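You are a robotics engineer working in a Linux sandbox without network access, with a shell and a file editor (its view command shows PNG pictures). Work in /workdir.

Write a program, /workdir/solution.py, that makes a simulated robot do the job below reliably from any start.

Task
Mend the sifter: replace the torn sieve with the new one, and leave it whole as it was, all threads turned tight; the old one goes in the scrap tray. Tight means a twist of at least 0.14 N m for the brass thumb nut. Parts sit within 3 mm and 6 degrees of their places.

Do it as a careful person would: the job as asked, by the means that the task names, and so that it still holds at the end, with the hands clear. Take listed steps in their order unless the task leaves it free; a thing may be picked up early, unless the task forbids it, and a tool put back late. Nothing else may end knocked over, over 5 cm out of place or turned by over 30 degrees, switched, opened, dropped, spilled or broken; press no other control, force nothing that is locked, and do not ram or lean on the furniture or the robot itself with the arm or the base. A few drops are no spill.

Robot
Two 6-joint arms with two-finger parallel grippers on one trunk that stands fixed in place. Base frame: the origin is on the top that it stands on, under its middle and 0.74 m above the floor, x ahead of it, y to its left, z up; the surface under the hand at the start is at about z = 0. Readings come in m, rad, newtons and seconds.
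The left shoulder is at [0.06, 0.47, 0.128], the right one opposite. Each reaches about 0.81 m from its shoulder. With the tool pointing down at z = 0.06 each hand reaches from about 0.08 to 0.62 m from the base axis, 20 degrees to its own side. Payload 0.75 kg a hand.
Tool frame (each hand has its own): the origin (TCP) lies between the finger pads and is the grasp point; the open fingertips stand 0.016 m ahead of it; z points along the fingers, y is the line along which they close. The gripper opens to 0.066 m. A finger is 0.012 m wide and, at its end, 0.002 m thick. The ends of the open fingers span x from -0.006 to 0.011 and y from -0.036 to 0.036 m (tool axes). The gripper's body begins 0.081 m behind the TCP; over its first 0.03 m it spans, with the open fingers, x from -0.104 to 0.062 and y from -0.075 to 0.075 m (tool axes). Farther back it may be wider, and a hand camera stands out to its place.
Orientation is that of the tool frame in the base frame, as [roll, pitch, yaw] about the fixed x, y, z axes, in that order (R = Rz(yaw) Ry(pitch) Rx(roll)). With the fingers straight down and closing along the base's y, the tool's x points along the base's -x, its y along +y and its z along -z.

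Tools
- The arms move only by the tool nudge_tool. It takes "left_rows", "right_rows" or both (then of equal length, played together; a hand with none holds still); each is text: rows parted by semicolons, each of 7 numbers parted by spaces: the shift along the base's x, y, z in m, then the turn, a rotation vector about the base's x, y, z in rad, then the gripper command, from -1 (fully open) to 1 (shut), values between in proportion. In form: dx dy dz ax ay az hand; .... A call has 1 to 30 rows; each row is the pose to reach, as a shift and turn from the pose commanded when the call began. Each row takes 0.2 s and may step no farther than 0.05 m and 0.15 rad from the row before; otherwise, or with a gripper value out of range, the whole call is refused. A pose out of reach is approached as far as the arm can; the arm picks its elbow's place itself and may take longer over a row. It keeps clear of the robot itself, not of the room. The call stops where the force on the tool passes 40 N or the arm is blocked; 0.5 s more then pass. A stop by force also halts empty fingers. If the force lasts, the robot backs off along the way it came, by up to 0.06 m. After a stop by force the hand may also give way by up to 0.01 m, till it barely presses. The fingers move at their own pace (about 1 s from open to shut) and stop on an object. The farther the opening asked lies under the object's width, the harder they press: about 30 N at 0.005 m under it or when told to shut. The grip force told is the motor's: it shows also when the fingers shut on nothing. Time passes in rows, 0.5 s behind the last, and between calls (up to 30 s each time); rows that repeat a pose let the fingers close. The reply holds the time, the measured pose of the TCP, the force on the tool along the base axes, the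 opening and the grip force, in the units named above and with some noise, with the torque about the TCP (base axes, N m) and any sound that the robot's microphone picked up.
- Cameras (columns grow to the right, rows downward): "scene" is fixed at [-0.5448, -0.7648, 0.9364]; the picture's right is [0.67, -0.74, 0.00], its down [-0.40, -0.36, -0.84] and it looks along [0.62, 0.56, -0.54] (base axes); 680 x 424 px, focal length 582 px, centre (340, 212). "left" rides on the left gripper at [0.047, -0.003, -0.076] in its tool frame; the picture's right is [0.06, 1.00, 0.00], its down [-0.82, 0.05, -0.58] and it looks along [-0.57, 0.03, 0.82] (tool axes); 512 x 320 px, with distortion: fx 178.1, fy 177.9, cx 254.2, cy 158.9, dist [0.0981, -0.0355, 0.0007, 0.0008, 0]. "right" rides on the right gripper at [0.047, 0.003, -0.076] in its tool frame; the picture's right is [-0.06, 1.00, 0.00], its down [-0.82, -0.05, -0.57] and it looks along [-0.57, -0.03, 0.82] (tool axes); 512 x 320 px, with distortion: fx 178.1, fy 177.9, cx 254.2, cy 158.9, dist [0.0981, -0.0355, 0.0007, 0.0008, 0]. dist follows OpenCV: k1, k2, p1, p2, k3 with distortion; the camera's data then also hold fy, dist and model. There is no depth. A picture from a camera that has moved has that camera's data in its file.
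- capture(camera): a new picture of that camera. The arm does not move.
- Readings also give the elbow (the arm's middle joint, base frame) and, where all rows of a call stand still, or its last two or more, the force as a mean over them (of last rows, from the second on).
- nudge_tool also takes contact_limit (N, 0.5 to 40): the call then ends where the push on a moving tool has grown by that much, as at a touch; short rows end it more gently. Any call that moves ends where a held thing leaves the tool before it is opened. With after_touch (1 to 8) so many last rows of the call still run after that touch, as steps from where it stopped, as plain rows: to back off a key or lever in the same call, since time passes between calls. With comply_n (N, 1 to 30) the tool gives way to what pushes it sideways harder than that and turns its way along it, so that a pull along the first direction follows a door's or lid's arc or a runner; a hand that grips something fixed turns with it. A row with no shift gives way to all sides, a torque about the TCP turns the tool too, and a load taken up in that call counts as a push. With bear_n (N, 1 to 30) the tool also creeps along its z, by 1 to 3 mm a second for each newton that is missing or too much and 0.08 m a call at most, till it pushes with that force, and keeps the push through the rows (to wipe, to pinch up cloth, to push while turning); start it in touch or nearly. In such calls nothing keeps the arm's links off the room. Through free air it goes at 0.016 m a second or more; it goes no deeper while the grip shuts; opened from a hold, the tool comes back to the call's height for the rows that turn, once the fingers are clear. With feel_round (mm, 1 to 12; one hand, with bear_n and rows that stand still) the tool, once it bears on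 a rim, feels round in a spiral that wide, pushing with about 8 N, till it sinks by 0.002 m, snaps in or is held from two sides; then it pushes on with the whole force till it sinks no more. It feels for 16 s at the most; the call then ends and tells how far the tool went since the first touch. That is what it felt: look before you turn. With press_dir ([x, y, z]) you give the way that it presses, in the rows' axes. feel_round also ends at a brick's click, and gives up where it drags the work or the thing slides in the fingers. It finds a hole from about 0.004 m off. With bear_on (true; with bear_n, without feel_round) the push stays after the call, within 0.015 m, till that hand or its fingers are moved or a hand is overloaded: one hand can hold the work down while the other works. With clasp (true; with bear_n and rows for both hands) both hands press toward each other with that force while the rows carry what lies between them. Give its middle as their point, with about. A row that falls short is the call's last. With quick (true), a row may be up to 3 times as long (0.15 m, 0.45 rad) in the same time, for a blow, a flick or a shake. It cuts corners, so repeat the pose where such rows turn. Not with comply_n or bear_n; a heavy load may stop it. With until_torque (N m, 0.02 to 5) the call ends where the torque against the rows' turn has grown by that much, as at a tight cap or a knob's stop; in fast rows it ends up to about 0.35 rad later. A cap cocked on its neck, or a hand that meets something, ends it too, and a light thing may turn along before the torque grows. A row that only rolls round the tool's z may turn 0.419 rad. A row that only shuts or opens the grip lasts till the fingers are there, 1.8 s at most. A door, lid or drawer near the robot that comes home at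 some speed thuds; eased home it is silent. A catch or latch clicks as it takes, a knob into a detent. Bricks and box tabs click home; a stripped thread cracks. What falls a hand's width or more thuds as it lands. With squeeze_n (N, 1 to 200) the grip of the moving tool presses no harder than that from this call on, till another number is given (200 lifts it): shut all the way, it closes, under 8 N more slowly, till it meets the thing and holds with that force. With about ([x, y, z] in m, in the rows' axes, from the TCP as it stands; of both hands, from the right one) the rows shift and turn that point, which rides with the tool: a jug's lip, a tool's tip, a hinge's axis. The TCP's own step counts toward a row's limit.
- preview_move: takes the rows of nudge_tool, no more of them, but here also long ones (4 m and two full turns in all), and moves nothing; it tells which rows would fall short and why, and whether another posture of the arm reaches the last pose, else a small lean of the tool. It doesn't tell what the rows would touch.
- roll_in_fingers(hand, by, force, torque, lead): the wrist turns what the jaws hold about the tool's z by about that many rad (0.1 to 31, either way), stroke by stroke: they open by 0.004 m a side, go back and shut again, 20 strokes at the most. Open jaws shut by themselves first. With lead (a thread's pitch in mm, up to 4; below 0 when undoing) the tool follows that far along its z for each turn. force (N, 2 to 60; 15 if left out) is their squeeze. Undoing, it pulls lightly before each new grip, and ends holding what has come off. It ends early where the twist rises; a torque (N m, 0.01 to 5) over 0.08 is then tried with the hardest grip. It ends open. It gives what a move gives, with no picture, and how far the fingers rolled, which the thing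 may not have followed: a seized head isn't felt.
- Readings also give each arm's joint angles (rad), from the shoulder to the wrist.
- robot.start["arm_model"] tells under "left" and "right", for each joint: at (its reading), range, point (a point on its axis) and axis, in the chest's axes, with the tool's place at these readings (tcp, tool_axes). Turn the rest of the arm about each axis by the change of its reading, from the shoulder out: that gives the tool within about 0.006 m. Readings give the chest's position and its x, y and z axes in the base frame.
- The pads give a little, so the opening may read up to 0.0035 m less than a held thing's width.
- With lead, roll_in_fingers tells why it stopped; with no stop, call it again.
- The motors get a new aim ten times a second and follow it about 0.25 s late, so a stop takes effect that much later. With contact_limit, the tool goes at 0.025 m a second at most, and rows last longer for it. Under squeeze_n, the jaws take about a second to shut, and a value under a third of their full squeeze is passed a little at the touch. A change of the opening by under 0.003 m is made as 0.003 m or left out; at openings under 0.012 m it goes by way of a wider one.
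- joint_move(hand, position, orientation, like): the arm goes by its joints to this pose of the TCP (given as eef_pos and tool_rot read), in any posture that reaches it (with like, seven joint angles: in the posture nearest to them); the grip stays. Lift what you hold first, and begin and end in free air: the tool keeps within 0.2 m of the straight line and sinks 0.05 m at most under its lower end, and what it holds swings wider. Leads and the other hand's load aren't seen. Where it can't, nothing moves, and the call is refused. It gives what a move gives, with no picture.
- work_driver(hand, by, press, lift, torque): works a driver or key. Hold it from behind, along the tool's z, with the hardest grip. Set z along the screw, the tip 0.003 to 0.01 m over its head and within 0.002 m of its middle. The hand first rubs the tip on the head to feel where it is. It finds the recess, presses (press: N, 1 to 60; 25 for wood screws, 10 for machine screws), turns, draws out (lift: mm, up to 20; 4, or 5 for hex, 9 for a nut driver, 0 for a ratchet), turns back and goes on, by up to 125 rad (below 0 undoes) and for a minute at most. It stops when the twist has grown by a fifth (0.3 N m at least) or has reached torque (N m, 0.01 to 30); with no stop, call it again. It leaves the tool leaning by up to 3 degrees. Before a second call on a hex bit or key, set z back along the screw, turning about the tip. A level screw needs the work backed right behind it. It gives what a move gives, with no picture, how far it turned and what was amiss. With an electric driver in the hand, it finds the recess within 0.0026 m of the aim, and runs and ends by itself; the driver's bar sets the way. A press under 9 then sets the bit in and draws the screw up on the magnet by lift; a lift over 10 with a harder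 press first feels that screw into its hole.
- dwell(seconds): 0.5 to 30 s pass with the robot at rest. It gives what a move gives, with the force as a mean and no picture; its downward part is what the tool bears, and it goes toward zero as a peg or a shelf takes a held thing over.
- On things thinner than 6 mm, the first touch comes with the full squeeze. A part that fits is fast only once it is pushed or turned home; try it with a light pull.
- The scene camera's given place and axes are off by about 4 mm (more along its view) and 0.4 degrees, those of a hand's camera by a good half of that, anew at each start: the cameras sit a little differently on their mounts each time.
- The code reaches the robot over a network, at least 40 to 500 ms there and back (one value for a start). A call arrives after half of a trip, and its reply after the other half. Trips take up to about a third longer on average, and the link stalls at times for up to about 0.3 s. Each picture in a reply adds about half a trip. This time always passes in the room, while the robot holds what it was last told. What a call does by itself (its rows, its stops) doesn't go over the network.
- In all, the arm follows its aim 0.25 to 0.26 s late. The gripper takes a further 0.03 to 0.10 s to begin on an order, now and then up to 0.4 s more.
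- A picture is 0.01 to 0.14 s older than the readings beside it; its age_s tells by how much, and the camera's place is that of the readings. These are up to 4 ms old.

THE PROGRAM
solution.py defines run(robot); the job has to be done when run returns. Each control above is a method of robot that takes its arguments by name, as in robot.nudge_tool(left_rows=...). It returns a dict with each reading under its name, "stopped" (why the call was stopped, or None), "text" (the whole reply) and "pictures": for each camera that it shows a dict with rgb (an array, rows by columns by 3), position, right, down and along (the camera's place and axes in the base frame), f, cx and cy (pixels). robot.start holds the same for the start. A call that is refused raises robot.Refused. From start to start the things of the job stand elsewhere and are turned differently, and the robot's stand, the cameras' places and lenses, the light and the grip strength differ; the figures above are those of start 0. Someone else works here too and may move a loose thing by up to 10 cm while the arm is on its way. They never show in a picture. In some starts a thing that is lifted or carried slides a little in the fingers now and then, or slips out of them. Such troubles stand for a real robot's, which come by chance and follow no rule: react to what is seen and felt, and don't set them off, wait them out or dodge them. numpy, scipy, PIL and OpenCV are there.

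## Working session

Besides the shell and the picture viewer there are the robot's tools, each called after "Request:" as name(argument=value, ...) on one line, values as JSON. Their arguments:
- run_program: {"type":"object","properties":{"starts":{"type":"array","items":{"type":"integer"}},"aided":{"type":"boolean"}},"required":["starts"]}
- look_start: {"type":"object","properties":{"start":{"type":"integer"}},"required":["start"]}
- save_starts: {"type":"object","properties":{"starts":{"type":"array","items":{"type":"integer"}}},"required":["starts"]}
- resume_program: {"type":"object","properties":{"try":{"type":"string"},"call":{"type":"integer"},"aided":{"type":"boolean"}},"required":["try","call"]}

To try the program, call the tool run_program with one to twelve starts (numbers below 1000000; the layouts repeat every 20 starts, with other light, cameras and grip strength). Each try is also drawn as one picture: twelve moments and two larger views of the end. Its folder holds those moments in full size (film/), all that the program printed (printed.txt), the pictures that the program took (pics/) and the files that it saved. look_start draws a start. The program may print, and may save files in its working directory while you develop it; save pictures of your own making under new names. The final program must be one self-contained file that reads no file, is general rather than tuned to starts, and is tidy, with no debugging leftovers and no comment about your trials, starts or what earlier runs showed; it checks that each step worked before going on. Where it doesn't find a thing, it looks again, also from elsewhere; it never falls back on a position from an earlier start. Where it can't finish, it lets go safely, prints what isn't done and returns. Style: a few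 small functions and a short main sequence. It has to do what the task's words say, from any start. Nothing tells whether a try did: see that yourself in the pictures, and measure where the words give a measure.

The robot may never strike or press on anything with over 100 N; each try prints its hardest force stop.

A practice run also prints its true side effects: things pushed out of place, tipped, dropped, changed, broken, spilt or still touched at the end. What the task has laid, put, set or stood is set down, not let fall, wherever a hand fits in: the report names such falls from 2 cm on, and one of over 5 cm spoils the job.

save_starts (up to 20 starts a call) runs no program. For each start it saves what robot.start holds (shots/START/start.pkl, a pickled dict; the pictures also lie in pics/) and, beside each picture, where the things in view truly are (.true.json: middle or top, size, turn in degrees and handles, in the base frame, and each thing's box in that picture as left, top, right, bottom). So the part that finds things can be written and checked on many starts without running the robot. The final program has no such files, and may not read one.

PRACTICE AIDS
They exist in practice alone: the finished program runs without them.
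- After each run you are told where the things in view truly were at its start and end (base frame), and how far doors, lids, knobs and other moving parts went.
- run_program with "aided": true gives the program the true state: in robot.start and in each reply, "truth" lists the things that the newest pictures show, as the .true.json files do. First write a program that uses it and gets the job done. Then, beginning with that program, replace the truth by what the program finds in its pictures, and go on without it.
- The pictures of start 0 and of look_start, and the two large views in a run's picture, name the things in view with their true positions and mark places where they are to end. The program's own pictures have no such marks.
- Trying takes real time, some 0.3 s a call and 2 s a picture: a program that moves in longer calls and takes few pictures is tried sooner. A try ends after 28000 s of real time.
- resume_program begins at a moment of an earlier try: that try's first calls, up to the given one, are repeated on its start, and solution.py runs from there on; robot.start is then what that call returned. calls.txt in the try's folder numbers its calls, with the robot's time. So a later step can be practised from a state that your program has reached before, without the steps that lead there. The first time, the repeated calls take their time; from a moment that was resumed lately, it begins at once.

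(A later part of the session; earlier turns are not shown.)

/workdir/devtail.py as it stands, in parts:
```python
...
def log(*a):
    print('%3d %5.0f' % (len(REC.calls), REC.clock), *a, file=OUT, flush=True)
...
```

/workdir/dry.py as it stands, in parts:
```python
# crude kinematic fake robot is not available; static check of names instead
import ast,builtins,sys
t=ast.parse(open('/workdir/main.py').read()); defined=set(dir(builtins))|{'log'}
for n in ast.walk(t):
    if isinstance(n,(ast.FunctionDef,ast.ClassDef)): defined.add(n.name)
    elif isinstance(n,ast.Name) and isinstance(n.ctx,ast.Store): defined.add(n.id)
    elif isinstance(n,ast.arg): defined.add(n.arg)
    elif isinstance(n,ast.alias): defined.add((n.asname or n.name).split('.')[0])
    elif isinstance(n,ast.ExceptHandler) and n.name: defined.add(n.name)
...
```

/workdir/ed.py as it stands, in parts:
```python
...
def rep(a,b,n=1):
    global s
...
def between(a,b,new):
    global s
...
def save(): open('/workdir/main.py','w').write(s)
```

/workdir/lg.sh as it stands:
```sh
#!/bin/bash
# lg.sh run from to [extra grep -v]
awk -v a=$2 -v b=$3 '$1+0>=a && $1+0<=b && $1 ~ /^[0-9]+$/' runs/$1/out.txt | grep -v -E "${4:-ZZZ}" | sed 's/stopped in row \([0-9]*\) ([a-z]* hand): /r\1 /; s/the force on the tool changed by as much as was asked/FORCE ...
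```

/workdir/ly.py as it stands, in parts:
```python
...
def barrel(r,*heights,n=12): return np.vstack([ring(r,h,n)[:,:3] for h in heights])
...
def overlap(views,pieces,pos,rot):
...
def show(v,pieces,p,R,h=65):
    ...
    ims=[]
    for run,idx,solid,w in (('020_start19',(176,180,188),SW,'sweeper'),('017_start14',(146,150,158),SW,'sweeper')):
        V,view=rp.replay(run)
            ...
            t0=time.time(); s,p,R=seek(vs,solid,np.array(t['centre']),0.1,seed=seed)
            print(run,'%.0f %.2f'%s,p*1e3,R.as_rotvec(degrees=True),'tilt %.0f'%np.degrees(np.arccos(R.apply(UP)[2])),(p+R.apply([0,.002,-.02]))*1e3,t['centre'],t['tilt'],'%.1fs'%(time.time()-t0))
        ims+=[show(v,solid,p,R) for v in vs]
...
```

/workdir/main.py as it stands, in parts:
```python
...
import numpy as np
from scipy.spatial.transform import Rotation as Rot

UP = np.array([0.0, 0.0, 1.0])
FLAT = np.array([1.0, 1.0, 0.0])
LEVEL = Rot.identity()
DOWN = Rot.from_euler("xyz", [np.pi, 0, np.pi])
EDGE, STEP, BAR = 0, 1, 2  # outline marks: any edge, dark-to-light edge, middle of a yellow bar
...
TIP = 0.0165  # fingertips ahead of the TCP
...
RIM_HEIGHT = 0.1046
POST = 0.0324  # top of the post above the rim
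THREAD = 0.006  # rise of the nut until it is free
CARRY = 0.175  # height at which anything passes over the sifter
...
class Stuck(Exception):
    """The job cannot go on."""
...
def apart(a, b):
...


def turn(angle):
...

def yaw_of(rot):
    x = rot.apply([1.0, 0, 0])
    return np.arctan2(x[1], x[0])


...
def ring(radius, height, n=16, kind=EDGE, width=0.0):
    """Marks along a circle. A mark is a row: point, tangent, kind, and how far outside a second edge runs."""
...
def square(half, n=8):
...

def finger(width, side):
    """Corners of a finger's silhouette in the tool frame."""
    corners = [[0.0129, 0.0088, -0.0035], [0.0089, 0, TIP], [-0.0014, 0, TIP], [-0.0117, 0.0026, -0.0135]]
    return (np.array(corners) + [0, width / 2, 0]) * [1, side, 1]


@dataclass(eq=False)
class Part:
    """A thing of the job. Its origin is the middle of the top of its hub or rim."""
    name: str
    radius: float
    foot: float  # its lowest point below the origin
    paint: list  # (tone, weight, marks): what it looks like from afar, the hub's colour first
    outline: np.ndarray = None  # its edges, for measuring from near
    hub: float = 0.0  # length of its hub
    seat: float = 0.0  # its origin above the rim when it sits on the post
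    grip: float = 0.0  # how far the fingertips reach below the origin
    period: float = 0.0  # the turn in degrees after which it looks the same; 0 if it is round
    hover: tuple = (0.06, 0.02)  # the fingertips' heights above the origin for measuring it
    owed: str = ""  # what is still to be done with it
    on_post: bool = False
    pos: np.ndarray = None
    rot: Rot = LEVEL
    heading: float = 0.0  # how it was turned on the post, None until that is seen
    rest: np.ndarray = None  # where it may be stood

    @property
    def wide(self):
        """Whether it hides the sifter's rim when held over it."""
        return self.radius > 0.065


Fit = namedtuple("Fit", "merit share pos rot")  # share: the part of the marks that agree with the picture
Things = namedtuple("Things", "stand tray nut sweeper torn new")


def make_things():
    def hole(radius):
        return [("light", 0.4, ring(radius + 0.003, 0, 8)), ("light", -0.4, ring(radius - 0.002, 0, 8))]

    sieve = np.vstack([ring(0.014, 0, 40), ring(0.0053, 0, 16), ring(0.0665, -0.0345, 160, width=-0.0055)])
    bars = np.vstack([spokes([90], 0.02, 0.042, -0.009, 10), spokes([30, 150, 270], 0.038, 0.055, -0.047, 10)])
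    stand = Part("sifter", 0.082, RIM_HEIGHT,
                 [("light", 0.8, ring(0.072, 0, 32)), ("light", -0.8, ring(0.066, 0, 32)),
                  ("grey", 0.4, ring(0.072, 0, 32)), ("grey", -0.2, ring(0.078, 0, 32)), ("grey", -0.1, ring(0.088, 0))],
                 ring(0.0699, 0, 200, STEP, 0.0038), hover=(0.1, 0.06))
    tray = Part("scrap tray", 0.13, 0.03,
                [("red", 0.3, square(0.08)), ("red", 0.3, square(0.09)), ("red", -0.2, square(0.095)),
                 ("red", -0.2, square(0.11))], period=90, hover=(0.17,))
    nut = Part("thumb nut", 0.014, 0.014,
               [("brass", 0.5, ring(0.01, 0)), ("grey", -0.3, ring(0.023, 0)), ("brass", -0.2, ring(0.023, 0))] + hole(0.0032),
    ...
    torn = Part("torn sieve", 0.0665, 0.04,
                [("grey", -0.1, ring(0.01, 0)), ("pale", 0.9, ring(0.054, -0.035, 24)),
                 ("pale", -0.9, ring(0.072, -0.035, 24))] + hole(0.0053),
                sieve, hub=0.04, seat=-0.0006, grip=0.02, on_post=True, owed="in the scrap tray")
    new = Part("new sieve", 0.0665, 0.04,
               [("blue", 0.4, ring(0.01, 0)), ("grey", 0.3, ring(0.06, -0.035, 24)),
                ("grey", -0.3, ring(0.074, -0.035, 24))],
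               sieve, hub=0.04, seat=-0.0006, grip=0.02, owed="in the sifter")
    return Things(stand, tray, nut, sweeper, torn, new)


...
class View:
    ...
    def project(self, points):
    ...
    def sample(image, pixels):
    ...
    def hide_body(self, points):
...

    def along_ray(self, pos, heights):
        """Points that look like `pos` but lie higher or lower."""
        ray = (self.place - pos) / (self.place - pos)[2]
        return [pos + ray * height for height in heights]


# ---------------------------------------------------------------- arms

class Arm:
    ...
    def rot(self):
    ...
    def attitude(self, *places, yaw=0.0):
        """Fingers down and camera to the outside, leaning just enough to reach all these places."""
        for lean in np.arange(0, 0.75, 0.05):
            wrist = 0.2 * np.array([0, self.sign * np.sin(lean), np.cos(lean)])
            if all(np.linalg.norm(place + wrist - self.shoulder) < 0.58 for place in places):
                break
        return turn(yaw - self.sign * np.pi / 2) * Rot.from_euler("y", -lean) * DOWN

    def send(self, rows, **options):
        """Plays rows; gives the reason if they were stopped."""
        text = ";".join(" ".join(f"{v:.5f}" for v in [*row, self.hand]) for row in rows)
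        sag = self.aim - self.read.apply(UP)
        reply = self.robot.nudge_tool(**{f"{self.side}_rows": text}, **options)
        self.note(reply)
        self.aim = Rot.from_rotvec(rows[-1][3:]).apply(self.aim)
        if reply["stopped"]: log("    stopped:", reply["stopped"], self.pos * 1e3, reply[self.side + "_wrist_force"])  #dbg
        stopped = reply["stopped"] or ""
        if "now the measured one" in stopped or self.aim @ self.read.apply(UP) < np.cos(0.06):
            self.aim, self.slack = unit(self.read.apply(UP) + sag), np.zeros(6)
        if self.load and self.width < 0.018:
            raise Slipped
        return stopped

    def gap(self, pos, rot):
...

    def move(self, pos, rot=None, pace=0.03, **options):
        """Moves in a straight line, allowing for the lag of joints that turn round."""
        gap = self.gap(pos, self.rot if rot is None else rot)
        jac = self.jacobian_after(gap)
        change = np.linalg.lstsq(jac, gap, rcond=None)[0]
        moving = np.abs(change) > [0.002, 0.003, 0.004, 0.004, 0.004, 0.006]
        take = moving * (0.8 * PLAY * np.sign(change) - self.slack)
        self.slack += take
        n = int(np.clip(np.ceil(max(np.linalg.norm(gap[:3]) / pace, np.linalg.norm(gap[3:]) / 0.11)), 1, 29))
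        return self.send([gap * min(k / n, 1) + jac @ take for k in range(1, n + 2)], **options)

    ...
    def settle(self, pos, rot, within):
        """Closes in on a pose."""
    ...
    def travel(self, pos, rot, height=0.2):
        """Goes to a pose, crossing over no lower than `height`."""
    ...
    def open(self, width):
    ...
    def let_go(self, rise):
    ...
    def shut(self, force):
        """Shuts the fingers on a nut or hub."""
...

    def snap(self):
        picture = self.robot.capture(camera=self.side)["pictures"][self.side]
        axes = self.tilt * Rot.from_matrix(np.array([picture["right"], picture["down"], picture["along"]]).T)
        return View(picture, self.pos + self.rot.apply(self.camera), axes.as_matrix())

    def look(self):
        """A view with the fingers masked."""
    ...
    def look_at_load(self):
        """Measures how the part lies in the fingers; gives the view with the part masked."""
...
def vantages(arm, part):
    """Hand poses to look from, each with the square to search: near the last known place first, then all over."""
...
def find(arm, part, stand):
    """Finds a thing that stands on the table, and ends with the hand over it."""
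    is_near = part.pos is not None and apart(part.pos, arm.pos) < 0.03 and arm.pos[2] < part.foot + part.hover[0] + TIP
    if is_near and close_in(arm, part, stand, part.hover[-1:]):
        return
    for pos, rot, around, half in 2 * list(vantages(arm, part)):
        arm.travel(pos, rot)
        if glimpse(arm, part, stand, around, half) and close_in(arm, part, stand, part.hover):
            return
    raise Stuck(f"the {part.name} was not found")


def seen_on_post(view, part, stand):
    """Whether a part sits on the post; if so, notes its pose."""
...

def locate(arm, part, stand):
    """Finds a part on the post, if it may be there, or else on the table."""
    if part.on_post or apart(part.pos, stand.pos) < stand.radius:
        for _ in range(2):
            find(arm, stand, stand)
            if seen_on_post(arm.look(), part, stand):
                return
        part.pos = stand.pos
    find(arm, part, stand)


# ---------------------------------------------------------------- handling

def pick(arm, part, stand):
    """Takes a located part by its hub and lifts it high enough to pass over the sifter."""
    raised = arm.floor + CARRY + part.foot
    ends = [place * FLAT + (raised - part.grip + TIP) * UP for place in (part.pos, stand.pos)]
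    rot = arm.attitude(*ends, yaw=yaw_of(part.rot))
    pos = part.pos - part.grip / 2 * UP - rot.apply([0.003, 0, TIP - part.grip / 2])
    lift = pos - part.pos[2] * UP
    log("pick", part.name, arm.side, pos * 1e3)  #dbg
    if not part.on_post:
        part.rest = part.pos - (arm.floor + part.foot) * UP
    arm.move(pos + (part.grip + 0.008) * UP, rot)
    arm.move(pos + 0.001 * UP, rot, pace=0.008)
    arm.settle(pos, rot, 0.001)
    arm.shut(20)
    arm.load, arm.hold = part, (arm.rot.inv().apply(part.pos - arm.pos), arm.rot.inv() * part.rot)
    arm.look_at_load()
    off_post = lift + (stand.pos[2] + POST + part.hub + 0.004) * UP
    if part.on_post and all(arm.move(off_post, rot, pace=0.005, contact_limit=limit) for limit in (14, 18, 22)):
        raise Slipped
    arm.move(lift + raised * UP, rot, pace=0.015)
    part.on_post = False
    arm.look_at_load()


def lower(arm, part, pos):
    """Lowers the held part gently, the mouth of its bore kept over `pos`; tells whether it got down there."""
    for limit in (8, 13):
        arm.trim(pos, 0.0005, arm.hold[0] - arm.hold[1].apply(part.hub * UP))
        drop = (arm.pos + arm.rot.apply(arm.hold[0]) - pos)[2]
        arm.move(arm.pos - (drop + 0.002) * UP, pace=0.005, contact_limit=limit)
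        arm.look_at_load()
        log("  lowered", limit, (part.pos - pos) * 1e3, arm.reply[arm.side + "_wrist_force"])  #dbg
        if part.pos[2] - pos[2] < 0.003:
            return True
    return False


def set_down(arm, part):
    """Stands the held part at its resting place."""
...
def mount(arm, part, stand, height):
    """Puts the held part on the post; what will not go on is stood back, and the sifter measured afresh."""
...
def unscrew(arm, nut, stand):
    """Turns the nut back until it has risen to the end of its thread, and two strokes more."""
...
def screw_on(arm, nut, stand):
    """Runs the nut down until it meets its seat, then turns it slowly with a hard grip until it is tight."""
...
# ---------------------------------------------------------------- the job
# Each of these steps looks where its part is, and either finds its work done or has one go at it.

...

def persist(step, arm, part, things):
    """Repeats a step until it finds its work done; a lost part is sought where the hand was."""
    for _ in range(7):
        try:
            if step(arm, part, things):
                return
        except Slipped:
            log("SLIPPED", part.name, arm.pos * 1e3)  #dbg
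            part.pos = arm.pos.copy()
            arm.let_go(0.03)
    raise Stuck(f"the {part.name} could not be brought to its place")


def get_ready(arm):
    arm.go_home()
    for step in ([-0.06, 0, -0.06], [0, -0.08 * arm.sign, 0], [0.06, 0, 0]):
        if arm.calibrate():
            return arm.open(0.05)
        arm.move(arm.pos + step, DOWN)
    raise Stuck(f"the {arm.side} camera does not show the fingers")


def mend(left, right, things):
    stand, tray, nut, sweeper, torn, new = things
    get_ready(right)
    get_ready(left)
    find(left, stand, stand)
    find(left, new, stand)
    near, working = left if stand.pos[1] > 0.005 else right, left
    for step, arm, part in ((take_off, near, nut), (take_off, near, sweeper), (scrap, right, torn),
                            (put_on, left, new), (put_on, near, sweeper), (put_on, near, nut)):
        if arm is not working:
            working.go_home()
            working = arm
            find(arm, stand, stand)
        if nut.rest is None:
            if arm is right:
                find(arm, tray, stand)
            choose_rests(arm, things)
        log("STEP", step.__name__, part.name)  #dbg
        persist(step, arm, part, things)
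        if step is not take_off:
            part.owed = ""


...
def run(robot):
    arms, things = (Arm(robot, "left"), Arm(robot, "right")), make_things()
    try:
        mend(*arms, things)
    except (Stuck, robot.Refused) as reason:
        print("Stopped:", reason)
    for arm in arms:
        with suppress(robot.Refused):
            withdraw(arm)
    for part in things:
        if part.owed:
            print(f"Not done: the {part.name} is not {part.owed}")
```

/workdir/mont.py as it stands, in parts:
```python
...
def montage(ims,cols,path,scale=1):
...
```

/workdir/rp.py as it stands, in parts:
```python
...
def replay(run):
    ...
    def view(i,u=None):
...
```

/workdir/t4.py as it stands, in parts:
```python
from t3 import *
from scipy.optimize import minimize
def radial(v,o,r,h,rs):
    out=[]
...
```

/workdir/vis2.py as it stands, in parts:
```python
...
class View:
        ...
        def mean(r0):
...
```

View /workdir/tmp/a.png

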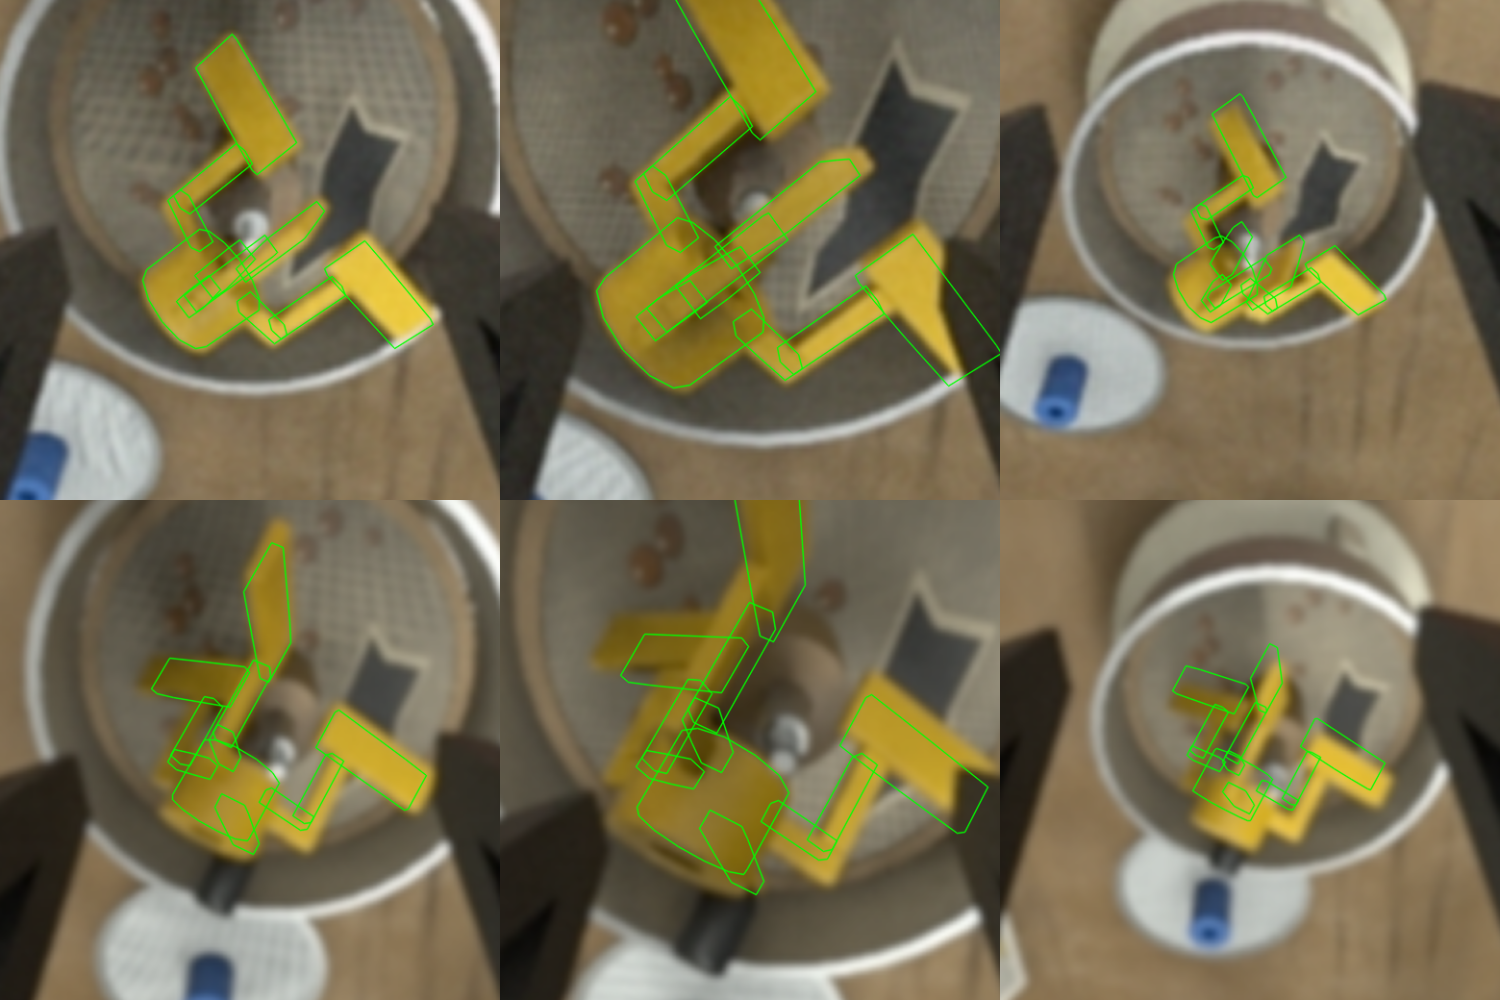

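```bash
cd /workdir && python3 - <<'E'
from ed import *
rep("from scipy.spatial.transform import Rotation as Rot","from scipy.optimize import minimize\nfrom scipy.spatial.transform import Rotation as Rot")
rep('''def finger(width, side):''','''def barrel(radius, *heights):
    return np.vstack([ring(radius, height, 12 + int(400 * radius))[:, :3] for height in heights])


def block(degrees, radii, heights, thick):
    """Points of an upright slab that runs out from the axis."""
    grid = np.meshgrid(np.linspace(*radii, 2 + int(np.ptp(radii) / 0.012)), [-thick / 2, thick / 2], heights)
    return turn(np.radians(degrees)).apply(np.stack(grid, -1).reshape(-1, 3))


def finger(width, side):''')
rep('''@dataclass(eq=False)''','''def clearance(points, pos, rot):
    """How far a hand that closes on a hub at this pose keeps from these points; negative if it meets one."""
    x, y, z = rot.inv().apply(points - pos).T
    back, y = TIP - z, np.abs(y)
    fingers = np.max([-back, -0.002 - 0.35 * back - x, x - 0.009 - 0.2 * back, 0.013 - y, y - 0.023 - 0.44 * back], 0)
    housing = np.max([z + 0.081, -0.104 - x, x - 0.07, y - 0.075], 0)
    return np.minimum(fingers, housing).min()


@dataclass(eq=False)''')
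rep('''    outline: np.ndarray = None  # its edges, for measuring from near
''','''    bulk: np.ndarray  # points that the hand has to keep clear of
    outline: np.ndarray = None  # its edges, for measuring from near
    pieces: list = ()  # its yellow body as convex pieces, for finding it when it has fallen over
''')
rep('''    owed: str = ""  # what is still to be done with it
''','''    goal: str = ""  # where it has to end
    done: bool = False
''')
between('''    stand = Part("sifter"''','''    return Things(''','''    disc = np.vstack([barrel(0.014, 0, -0.02), barrel(0.0665, -0.0345)])
    pieces = [barrel(0.014, 0, -0.02), block(90, (0.012, 0.06), (-0.0115, -0.0065), 0.009)]
    for way in (30, 150, 270):
        pieces += [block(way, (0.012, 0.0295), (-0.0185, -0.0135), 0.005),
                   block(way, (0.0245, 0.0295), (-0.016, -0.028, -0.04), 0.005),
                   block(way, (0.02, 0.06), (-0.04, -0.054), 0.003)]
    stand = Part("sifter", 0.082, RIM_HEIGHT,
                 [("light", 0.8, ring(0.072, 0, 32)), ("light", -0.8, ring(0.066, 0, 32)),
                  ("grey", 0.4, ring(0.072, 0, 32)), ("grey", -0.2, ring(0.078, 0, 32)),
                  ("grey", -0.1, ring(0.088, 0))],
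                 np.vstack([barrel(0.07, 0, -0.015, -0.03), barrel(0.08, -0.05, -0.07, -0.09),
                            barrel(0.014, 0, -0.015, -0.03), barrel(0.004, 0.01, 0.02, POST)]),
                 ring(0.0699, 0, 200, STEP, 0.0038), hover=(0.1, 0.06))
    tray = Part("scrap tray", 0.13, 0.03,
                [("red", 0.3, square(0.08)), ("red", 0.3, square(0.09)), ("red", -0.2, square(0.095)),
                 ("red", -0.2, square(0.11))],
                square(0.091, 30)[:, :3], period=90, hover=(0.17,))
    nut = Part("thumb nut", 0.014, 0.014,
               [("brass", 0.5, ring(0.01, 0)), ("grey", -0.3, ring(0.023, 0)), ("brass", -0.2, ring(0.023, 0)),
                *hole(0.0032)],
               barrel(0.014, 0, -0.014),
               np.vstack([ring(0.014, 0, 60), ring(0.0032, 0, 20), ring(0.014, -0.014, 60)]),
               [barrel(0.014, 0, -0.014)],
               hub=0.014, seat=0.0344, grip=0.0095, on_post=True, goal="back on the post and tight")
    sweeper = Part("sweeper", 0.062, 0.054,
                   [("yellow", 0.2, ring(0.01, 0, 8)), ("yellow", 0.2, bars[:10:2]), ("yellow", 0.3, bars[10::3]),
                    ("grey", -0.2, ring(0.07, -0.05, 8)), *hole(0.0055)],
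                   np.vstack([*pieces, block(90, (0.049, 0.061), (0.004, 0.014), 0.012)]),
                   np.vstack([ring(0.014, 0, 60), ring(0.0055, 0, 24), bars]), pieces,
                   hub=0.02, seat=0.0194, grip=0.011, period=360, heading=None, on_post=True,
                   goal="back on the new sieve")
    torn = Part("torn sieve", 0.0665, 0.04,
                [("grey", -0.1, ring(0.01, 0)), ("pale", 0.9, ring(0.054, -0.035, 24)),
                 ("pale", -0.9, ring(0.072, -0.035, 24)), *hole(0.0053)],
                disc, sieve, hub=0.04, seat=-0.0006, grip=0.02, on_post=True, goal="in the scrap tray")
    new = Part("new sieve", 0.0665, 0.04,
               [("blue", 0.4, ring(0.01, 0)), ("grey", 0.3, ring(0.06, -0.035, 24)),
                ("grey", -0.3, ring(0.074, -0.035, 24))],
               disc, sieve, hub=0.04, seat=-0.0006, grip=0.02, goal="in the sifter")
''')
rep('''        return self.radius > 0.065
''','''        return self.radius > 0.065

    @property
    def points(self):
        return self.pos + self.rot.apply(self.bulk)
''')
rep('''    def along_ray(self, pos, heights):''','''    def overlap(self, pieces):
        """How much more of the silhouette of these convex pieces is yellow than not, and its size, in pixels."""
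        silhouette = np.zeros(self.clear.shape, np.uint8)
        pixels = (8 * self.project(np.vstack(pieces))).astype(np.int32)
        for corners in np.split(pixels, np.cumsum([len(piece) for piece in pieces[:-1]], dtype=int)):
            cv2.fillConvexPoly(silhouette, cv2.convexHull(corners), 1, shift=3)
        inside = silhouette.view(bool)
        return self.tone["yellow"][inside] @ self.clear[inside], np.count_nonzero(inside)

    def along_ray(self, pos, heights):''')
save()
E
cat ed.py; sed -n '/^def make_things/,/^    return Things/p' main.py | tail -8
```

```text
# usage: from ed import *; rep(a,b); save()
s=open('/workdir/main.py').read()
def rep(a,b,n=1):
    global s
    assert s.count(a)==n or (n==0 and a in s),(s.count(a),a)
    s=s.replace(a,b)
def between(a,b,new):
    global s
    i=s.index(a); j=s.index(b,i); s=s[:i]+new+s[j:]
def save(): open('/workdir/main.py','w').write(s)
                [("grey", -0.1, ring(0.01, 0)), ("pale", 0.9, ring(0.054, -0.035, 24)),
                 ("pale", -0.9, ring(0.072, -0.035, 24)), *hole(0.0053)],
                disc, sieve, hub=0.04, seat=-0.0006, grip=0.02, on_post=True, goal="in the scrap tray")
    new = Part("new sieve", 0.0665, 0.04,
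               [("blue", 0.4, ring(0.01, 0)), ("grey", 0.3, ring(0.06, -0.035, 24)),
                ("grey", -0.3, ring(0.074, -0.035, 24))],
               disc, sieve, hub=0.04, seat=-0.0006, grip=0.02, goal="in the sifter")
    return Things(stand, tray, nut, sweeper, torn, new)
```

```bash
cd /workdir && python3 - <<'E'
from ed import *
rep("12 + int(400 * radius)","8 + int(800 * radius)")
rep('''        inside = silhouette.view(bool)
        return self.tone["yellow"][inside] @ self.clear[inside], np.count_nonzero(inside)
''','''        inside = np.flatnonzero(silhouette.view(bool))
        return self.tone["yellow"].take(inside) @ self.clear.take(inside), len(inside)
''')
rep('''# ---------------------------------------------------------------- arms
''','''def fit_body(views, part, pos, rot, step, tries):
    """Shifts and turns a part until its silhouette covers the most yellow in these views."""
    middle = part.bulk.mean(0)

    def pose(x):
        turned = rot * Rot.from_rotvec(x[3:] / part.radius)
        return pos + x[:3] + rot.apply(middle) - turned.apply(middle), turned

    def cover(x):
        shift, turned = pose(x)
        pieces = [shift + piece @ turned.as_matrix().T for piece in part.pieces]
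        return np.sum([view.overlap(pieces) for view in views], 0)

    options = {"initial_simplex": step * np.eye(7, 6, -1), "maxfev": tries}
    best = minimize(lambda x: -cover(x)[0], np.zeros(6), method="Nelder-Mead", options=options).x
    yellow, area = cover(best)
    return Fit(yellow, yellow / (area + 1), *pose(best))


def search_body(views, part, low, high):
    """The best fit of a part in any attitude, starting from the most yellow spots within a box."""
    rng = np.random.default_rng(0)
    spots = rng.uniform(low, high, (30000, 1, 3))
    blurred = [cv2.GaussianBlur(view.tone["yellow"] * view.clear, (0, 0), 120 * part.radius) for view in views]
    yellow = sum(view.sample(image, view.project(spots))[:, 0] for view, image in zip(views, blurred))
    starts = zip(spots[np.argsort(-yellow)[:50].repeat(30), 0], Rot.random(1500, random_state=rng))
    fits = [fit_body(views, part, spot - rot.apply(part.bulk.mean(0)), rot, 0, 1) for spot, rot in starts]
    for keep, thirds, step, tries in ((80, 1, 0.012, 80), (8, 3, 0.008, 200), (3, 1, 0.003, 300)):
        fits = [fit_body(views, part, fit.pos, fit.rot * turn(k * 2 * np.pi / 3), step, tries)
                for fit in sorted(fits, key=lambda fit: -fit.merit)[:keep] for k in range(thirds)]
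    return max(fits, key=lambda fit: fit.merit)


# ---------------------------------------------------------------- arms
''')
save()
E
cat > t19.py <<'E'
import ly,rp,mont,time,numpy as np,main as M
ims=[]; T=M.make_things()
for run,idx,part,w in (('020_start19',(176,180,188),T.sweeper,'sweeper'),('017_start14',(146,150,158),T.sweeper,'sweeper')):
    V,view=rp.replay(run)
    vs=[view(i) for i in idx]; t=[t for t in V[idx[0]]['truth'] if w in t['name']][0]; c=np.array(t['centre'])*M.FLAT
    for d in (0,.001,.002):
        t0=time.time(); f=M.search_body(vs,part,c+[-.08+d,-.08,.06],c+[.08,.08,.17]); p,R=f.pos,f.rot
        print(run,'%.0f %.2f'%f[:2],p*1e3,R.as_rotvec(degrees=True),'tilt %.0f'%np.degrees(np.arccos(R.apply(M.UP)[2])),(p+R.apply([0,.002,-.02]))*1e3,t['centre'],t['tilt'],'%.1fs'%(time.time()-t0))
    ims+=[ly.show(v,part.pieces,p,R) for v in vs]
mont.montage(ims,3,'tmp/a.png')
E
python3 t19.py
```

```text
020_start19 6711 0.84 [ 290.5    1.6  133.1] [-71.   53.8 -27.5] tilt 88 [273.8  -9.4 130.5] [0.271, 0.002, 0.126] 88 6.9s
020_start19 6704 0.85 [ 290.6    1.4  132.7] [-70.7  53.6 -27.9] tilt 88 [274.   -9.5 130. ] [0.271, 0.002, 0.126] 88 6.8s
020_start19 6696 0.85 [ 290.5    2.   132.3] [-71.1  53.5 -27.5] tilt 88 [273.9  -9.1 129.7] [0.271, 0.002, 0.126] 88 6.3s
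017_start14 7478 0.85 [338.3 -49.9 139.5] [-43.5  27.6 -10.8] tilt 51 [328.6 -60.7 125.6] [0.326, -0.055, 0.126] 50 6.8s
017_start14 7482 0.85 [338.3 -49.9 139.5] [-43.5  27.7 -10.6] tilt 51 [328.6 -60.7 125.7] [0.326, -0.055, 0.126] 50 6.7s
017_start14 7463 0.84 [338.1 -50.  140.5] [-43.6  27.3 -10.8] tilt 51 [328.5 -60.9 126.6] [0.326, -0.055, 0.126] 50 6.3s
```

```bash
cd /workdir && python3 - <<'E'
from ed import *
rep('''    def send(self, rows, **options):
        """Plays rows; gives the reason if they were stopped."""
        text = ";".join(" ".join(f"{v:.5f}" for v in [*row, self.hand]) for row in rows)
        sag = self.aim - self.read.apply(UP)
        reply = self.robot.nudge_tool(**{f"{self.side}_rows": text}, **options)
''','''    def written(self, rows):
        return {f"{self.side}_rows": ";".join(" ".join(f"{v:.5f}" for v in [*row, self.hand]) for row in rows)}

    def send(self, rows, **options):
        """Plays rows; gives the reason if they were stopped."""
        sag = self.aim - self.read.apply(UP)
        reply = self.robot.nudge_tool(**self.written(rows), **options)
''')
rep('''    def move(self, pos, rot=None''','''    def reaches(self, rot, *places):
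        reply = self.robot.preview_move(**self.written([self.gap(pos, rot) for pos in places]))
        return "fall short" not in reply["text"]

    def move(self, pos, rot=None''')
rep('''    def snap(self):''','''    def take(self, part, pos, rot):
        self.settle(pos, rot, 0.001)
        self.shut(20)
        self.load, self.hold = part, (self.rot.inv().apply(part.pos - self.pos), self.rot.inv() * part.rot)

    def snap(self):''')
rep('''    for pos, rot, around, half in 2 * list(vantages(arm, part)):
''','''    known = part.pos
    for pos, rot, around, half in 2 * list(vantages(arm, part)):
''')
rep('''            return
    raise Stuck(f"the {part.name} was not found")
''','''            return
    part.pos = known
    raise Stuck(f"the {part.name} was not found")


def look_past(arm, part, things):
    """A view with the other yellow part masked."""
    view, other = arm.look(), things.sweeper if part is things.nut else things.nut
    view.hide_body((things.stand if other.on_post else other).points)
    return view


def seek_fallen(arm, part, things, around):
    """Looks from four sides for a part in any attitude near a place; gives the views if it is there."""
    views, around = [], around * FLAT + arm.floor * UP
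    for x, out in ((0.07, 0.02), (0, 0.08), (-0.07, 0.02), (0, -0.01)):
        pos = around + [x, out * arm.sign, 0.225]
        arm.travel(pos, arm.attitude(pos))
        views.append(look_past(arm, part, things))
    front = things.stand.pos[0] + 0.1  # the leaflet stands beyond
    high = np.minimum(around + [0.13, 0.13, 0.16], [front, 1, 1])
    _, share, pos, rot = search_body(views, part, around - 0.13 * FLAT, high)
    log("  fallen", part.name, "q %.2f" % share, pos * 1e3, "axis", rot.apply(UP))  #dbg
    if share > 0.45 and pos[0] < front and pos[2] > arm.floor - 0.01:
        if not part.period and rot.apply(UP)[2] < 0:
            pos, rot = pos - rot.apply(part.hub * UP), rot * DOWN
        part.pos, part.rot = pos, rot
        return views
''')
between('''def locate(arm, part, stand):''','''def lower(arm''','''# ---------------------------------------------------------------- handling

def grip_point(part, rot):
    """Where the TCP is when a hand turned like this holds the part by its hub."""
    return part.pos - part.rot.apply(part.grip / 2 * UP) - rot.apply([0.003, 0, TIP - part.grip / 2])


def obstacles(arm, part, things):
    table = np.mgrid[-0.1:0.5:0.015, -0.45:0.45:0.015, 0:1].reshape(3, -1).T + arm.floor * UP
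    return np.vstack([table, *(thing.points for thing in things if thing is not part and thing.pos is not None)])


def choose(arm, options, points, rise):
    """Of (cost, pos, rot) options for the hand, a cheap one that is clear of the points and in reach."""
    ranked = sorted(options, key=lambda option: 0.004 * option[0] - min(clearance(points, *option[1:]), 0.008))
    for cost, pos, rot in ranked[:150]:
        if arm.reaches(rot, pos + rise * UP, pos):
            log("  chose %.2f" % cost, "clear %.1f" % (1e3 * clearance(points, pos, rot)), pos * 1e3, "z", rot.apply(UP), "x", rot.apply([1, 0, 0]), "of %d" % len(options))  #dbg
            return pos, rot
    raise Stuck("a part lies out of reach")


def choose_grip(arm, part, things, grips, rise):
    """Of (cost, rot) grips, one that keeps clear of the other things and of the part's own limbs."""
    points = np.vstack([obstacles(arm, part, things), part.points[apart(part.bulk, 0) > 0.015]])
    return choose(arm, [(cost, grip_point(part, rot), rot) for cost, rot in grips], points, rise)


def pick(arm, part, things):
    """Takes an upright part by its hub and lifts it high enough to pass over the sifter."""
    stand, raised = things.stand, arm.floor + CARRY + part.foot
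    ends = [place * FLAT + (raised - part.grip + TIP) * UP for place in (part.pos, stand.pos)]
    rot = arm.attitude(*ends, yaw=yaw_of(part.rot))
    if not part.on_post:
        part.rest = part.pos - (arm.floor + part.foot) * UP
        if not part.wide:
            _, rot = choose_grip(arm, part, things, [(abs(a), turn(a) * rot) for a in np.linspace(-1.2, 1.2, 13)], 0.03)
    pos = grip_point(part, rot)
    lift = pos - part.pos[2] * UP
    log("pick", part.name, arm.side, pos * 1e3)  #dbg
    arm.move(pos + (part.grip + 0.008) * UP, rot)
    arm.move(pos + 0.001 * UP, rot, pace=0.008)
    arm.take(part, pos, rot)
    arm.look_at_load()
    off_post = lift + (stand.pos[2] + POST + part.hub + 0.004) * UP
    if part.on_post and all(arm.move(off_post, rot, pace=0.005, contact_limit=limit) for limit in (14, 18, 22)):
        raise Slipped
    arm.move(lift + raised * UP, rot, pace=0.015)
    part.on_post = False
    arm.look_at_load()


def leaning(yaw, lean):
    return turn(yaw) * Rot.from_euler("y", -lean) * DOWN


def pick_fallen(arm, part, things, views):
    """Takes a tilted part by its hub, as nearly along its axis as the room allows, and lifts it clear."""
    grips = []
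    for yaw in np.arange(0, 2 * np.pi, 0.2):
        for slant in np.arange(-1.95, 2, 0.15):
            rot = part.rot * leaning(yaw, slant)
            lean, roundabout = np.arccos(-rot.apply(UP)[2]), (rot * arm.attitude().inv()).magnitude()
            if lean < 1:
                grips.append((0.5 * lean + 0.3 * roundabout + 0.3 * abs(slant) + 2 * max(abs(slant) - 1, 0), rot))
    rise = arm.floor + CARRY - part.points[:, 2].min()
    pos, rot = choose_grip(arm, part, things, grips, rise)
    arm.travel(pos - rot.apply(0.08 * UP), rot, arm.pos[2])
    arm.open(0.042)
    arm.move(pos - rot.apply(0.035 * UP), rot, pace=0.012)
    near = look_past(arm, part, things)
    _, share, part.pos, part.rot = fit_body([near, near, *views[::2]], part, part.pos, part.rot, 0.003, 300)
    log("  near q %.2f" % share, part.pos * 1e3, "axis", part.rot.apply(UP))  #dbg
    pos = grip_point(part, rot)
    arm.settle(pos - rot.apply(0.025 * UP), rot, 0.0015)
    arm.move(pos, rot, pace=0.005, contact_limit=12)
    arm.take(part, pos, rot)
    arm.move(pos + rise * UP, rot, pace=0.01)


def stand_up(arm, part, things):
    """Takes a part that is held aslant to its resting place, and leans the hand until it will stand there."""
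    arm.move(part.rest * FLAT + arm.pos[2] * UP)
    origin, held = arm.hold
    slant, options = np.arctan2(*-held.apply(UP)[::2]), []
    for yaw in np.arange(0, 2 * np.pi, 0.25):
        for most in (1.15, 0.95, 0.75):
            rot = leaning(yaw, np.clip(slant, -most, most))
            lowest = (rot * held).apply(part.bulk)[:, 2].min()
            pos = part.rest * FLAT + (arm.floor - lowest) * UP - rot.apply(origin)
            turned = abs(yaw_of(rot * held)) if part.period else (rot * arm.rot.inv()).magnitude()
            options.append((3 * max(abs(slant) - most, 0) + 0.2 * turned, pos, rot))
    pos, rot = choose(arm, options, obstacles(arm, part, things), 0.1)
    arm.move(pos + 0.1 * UP, rot)
    arm.move(pos + 0.02 * UP, rot, pace=0.015)
    arm.move(pos - 0.003 * UP, rot, pace=0.005, contact_limit=8)
    part.pos, part.rot = pos, LEVEL
    arm.let_go(0.1)


''')
rep("return turn(yaw - self.sign * np.pi / 2) * Rot.from_euler(\"y\", -lean) * DOWN","return leaning(yaw - self.sign * np.pi / 2, lean)")
rep('''def leaning(yaw, lean):
    return turn(yaw) * Rot.from_euler("y", -lean) * DOWN


''','')
rep('''def yaw_of(rot):''','''def leaning(yaw, lean):
    """A hand whose fingers close level and lean from the vertical, the camera's side going down."""
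    return turn(yaw) * Rot.from_euler("y", -lean) * DOWN


def yaw_of(rot):''')
between('''# Each of these steps looks where''','''def get_ready(arm):''','''
def recover(arm, part, things):
    """Seeks a part that has fallen, on its way between sifter and resting place, and stands it up."""
    sifter = things.stand.pos
    for around in sorted([sifter, (sifter + part.rest) / 2, part.rest], key=lambda place: apart(place, part.pos)):
        if around is sifter and things.sweeper.on_post:
            persist(take_off, arm, things.sweeper, things)
        views = seek_fallen(arm, part, things, around)
        if views:
            pick_fallen(arm, part, things, views)
            return stand_up(arm, part, things)
    raise Stuck(f"the {part.name} was not found")


def locate(arm, part, things):
    """Finds a part on the post, if it may be there, or else standing on the table."""
    stand = things.stand
    if part.on_post or apart(part.pos, stand.pos) < stand.radius:
        for _ in range(2):
            find(arm, stand, stand)
            if seen_on_post(arm.look(), part, stand):
                return
        part.pos = stand.pos
    for _ in range(3 if part.pieces else 0):
        with suppress(Stuck):
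            return find(arm, part, stand)
        recover(arm, part, things)
    find(arm, part, stand)


# Each of the next three steps looks where its part is, and either finds its work done or has one go at it.

def take_off(arm, part, things):
    locate(arm, part, things)
    if not part.on_post:
        return True
    if part.heading is None:
        part.heading = yaw_of(part.rot)
    if part is things.nut:
        unscrew(arm, part, things.stand)
        locate(arm, part, things)
    pick(arm, part, things)
    set_down(arm, part)


def scrap(arm, part, things):
    find(arm, things.tray, things.stand)
    locate(arm, part, things)
    if apart(part.pos, things.tray.pos) < 0.02:
        return True
    pick(arm, part, things)
    part.rest = things.tray.pos * FLAT + 0.004 * UP
    set_down(arm, part)


def put_on(arm, part, things):
    stand = things.stand
    locate(arm, part, things)
    if part is things.nut and not things.sweeper.done:
        return persist(put_on, arm, things.sweeper, things)
    if part is things.nut and part.on_post:
        screw_on(arm, part, stand)
        return True
    askew = abs(yaw_of(part.rot * turn(-part.heading)))
    if part.on_post and abs(part.pos[2] - stand.pos[2] - part.seat) < 0.003 and askew < np.radians(3):
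        return True
    pick(arm, part, things)
    mount(arm, part, stand, part.seat + THREAD * (part is things.nut))


def persist(step, arm, part, things):
    """Repeats a step until it finds its work done. A lost part is sought along the hand's last way."""
    log("STEP", step.__name__, part.name)  #dbg
    part.done = False
    for _ in range(8):
        try:
            if step(arm, part, things):
                part.done = step is not take_off
                return
        except Slipped:
            log("SLIPPED", part.name, arm.pos * 1e3)  #dbg
            part.pos = (part.pos + arm.pos) / 2
            arm.let_go(0.03)
    raise Stuck(f"the {part.name} could not be brought to its place")


''')
rep('''        log("STEP", step.__name__, part.name)  #dbg
        persist(step, arm, part, things)
        if step is not take_off:
            part.owed = ""
''','''        persist(step, arm, part, things)
''')
rep('''        if part.owed:
            print(f"Not done: the {part.name} is not {part.owed}")''','''        if part.goal and not part.done:
            print(f"Not done: the {part.name} is not {part.goal}")''')
save()
E
python3 dry.py; grep -n "capture'\|s.calls.append" devtail.py; ./lg.sh 020_start19 172 200 " T " | head -20;  ./lg.sh 020_start22 109 120 " T " | head
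```

```text
undefined set()
unused ['run', '__init__', '__init__']
long [484, 549, 569, 689, 833]
26:            s.calls.append((name, k, r)); s.clock = r.get('clock', s.clock)
29:            if r.get('truth') and name == 'capture':
172 238 stopped: r6 the held thing left the tool (meas) [270.1 -15.8 239.7] [-0.5, 0.1, 0.2]
172 238 SLIPPED sweeper [270.1 -15.8 239.7]
176 243 glimpse sifter s 1.24 [267.19 -21.66 107.48] 0
178 244 glimpse sifter s 1.45 [267.19 -21.66 107.48] 0
178 244 measure sifter q 1.00 [267.28 -22. 107.72] [-0.23 -0.19 -0. ]
178 244 level right [266.89 -21.54 107.72] [1.16 -3.7 -0.01]
180 246 glimpse sifter s 1.27 [266.89 -19.54 107.72] 0
180 246 measure sifter q 1.00 [266.87 -21.04 107.35] [0.14 0.26 -0. ]
180 246 level right [267.2 -21.22 107.36] [1.02 -3.95 0. ]
181 246 on post? sweeper q 0.29 s -0.04 [-1.38 -3.11 9.77] -18.3
183 247 glimpse sifter s 1.35 [267.2 -21.22 107.36] 0
183 247 measure sifter q 1.00 [267.41 -21.16 107.45] [0.04 -0.1 0. ]
183 247 level right [267.27 -21.21 107.45] [0.98 -3.85 0. ]
184 247 on post? sweeper q 0.33 s -0.05 [-2.11 -6.36 24.17] -17.5
186 249 glimpse sweeper s -0.00 [127.27 -161.21 56.85] -180
188 252 glimpse sweeper s -0.00 [267.27 -114.54 56.85] -180
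190 256 glimpse sweeper s -0.00 [127.27 -161.21 56.85] -180
192 261 glimpse sweeper s -0.00 [-40. -380. 56.85] -180
194 265 glimpse sweeper s 0.00 [-40. -380. 56.85] -180
196 269 glimpse sweeper s -0.00 [-40. -380. 56.85] -180
109 176 stopped: r5 the held thing left the tool (meas) [214.9 119. 199.1] [0.3, 0.8, -0.9]
109 176 SLIPPED thumb nut [214.9 119. 199.1]
113 180 glimpse thumb nut s 0.19 [234.9 183. 13.1] 0
115 182 glimpse thumb nut s 0.02 [226.9 59. 13.1] 0
117 185 glimpse thumb nut s 0.03 [224.9 35. 13.1] 0
119 189 glimpse thumb nut s 0.19 [233. -97.75 13.1 ] 0
```

```bash
cd /workdir && wc -l main.py && cat build.py
```

```text
1066 main.py
import sys
src=open('/workdir/main.py').read()
if sys.argv[1]=='clean':
    out=''.join(l for l in src.splitlines(True) if not l.rstrip().endswith('#dbg'))
else:
    out=src+open('/workdir/devtail.py').read()+'RESUME = %r\n'%((sys.argv[2],int(sys.argv[3])) if len(sys.argv)>2 else None,)
open('/workdir/solution.py','w').write(out)
```

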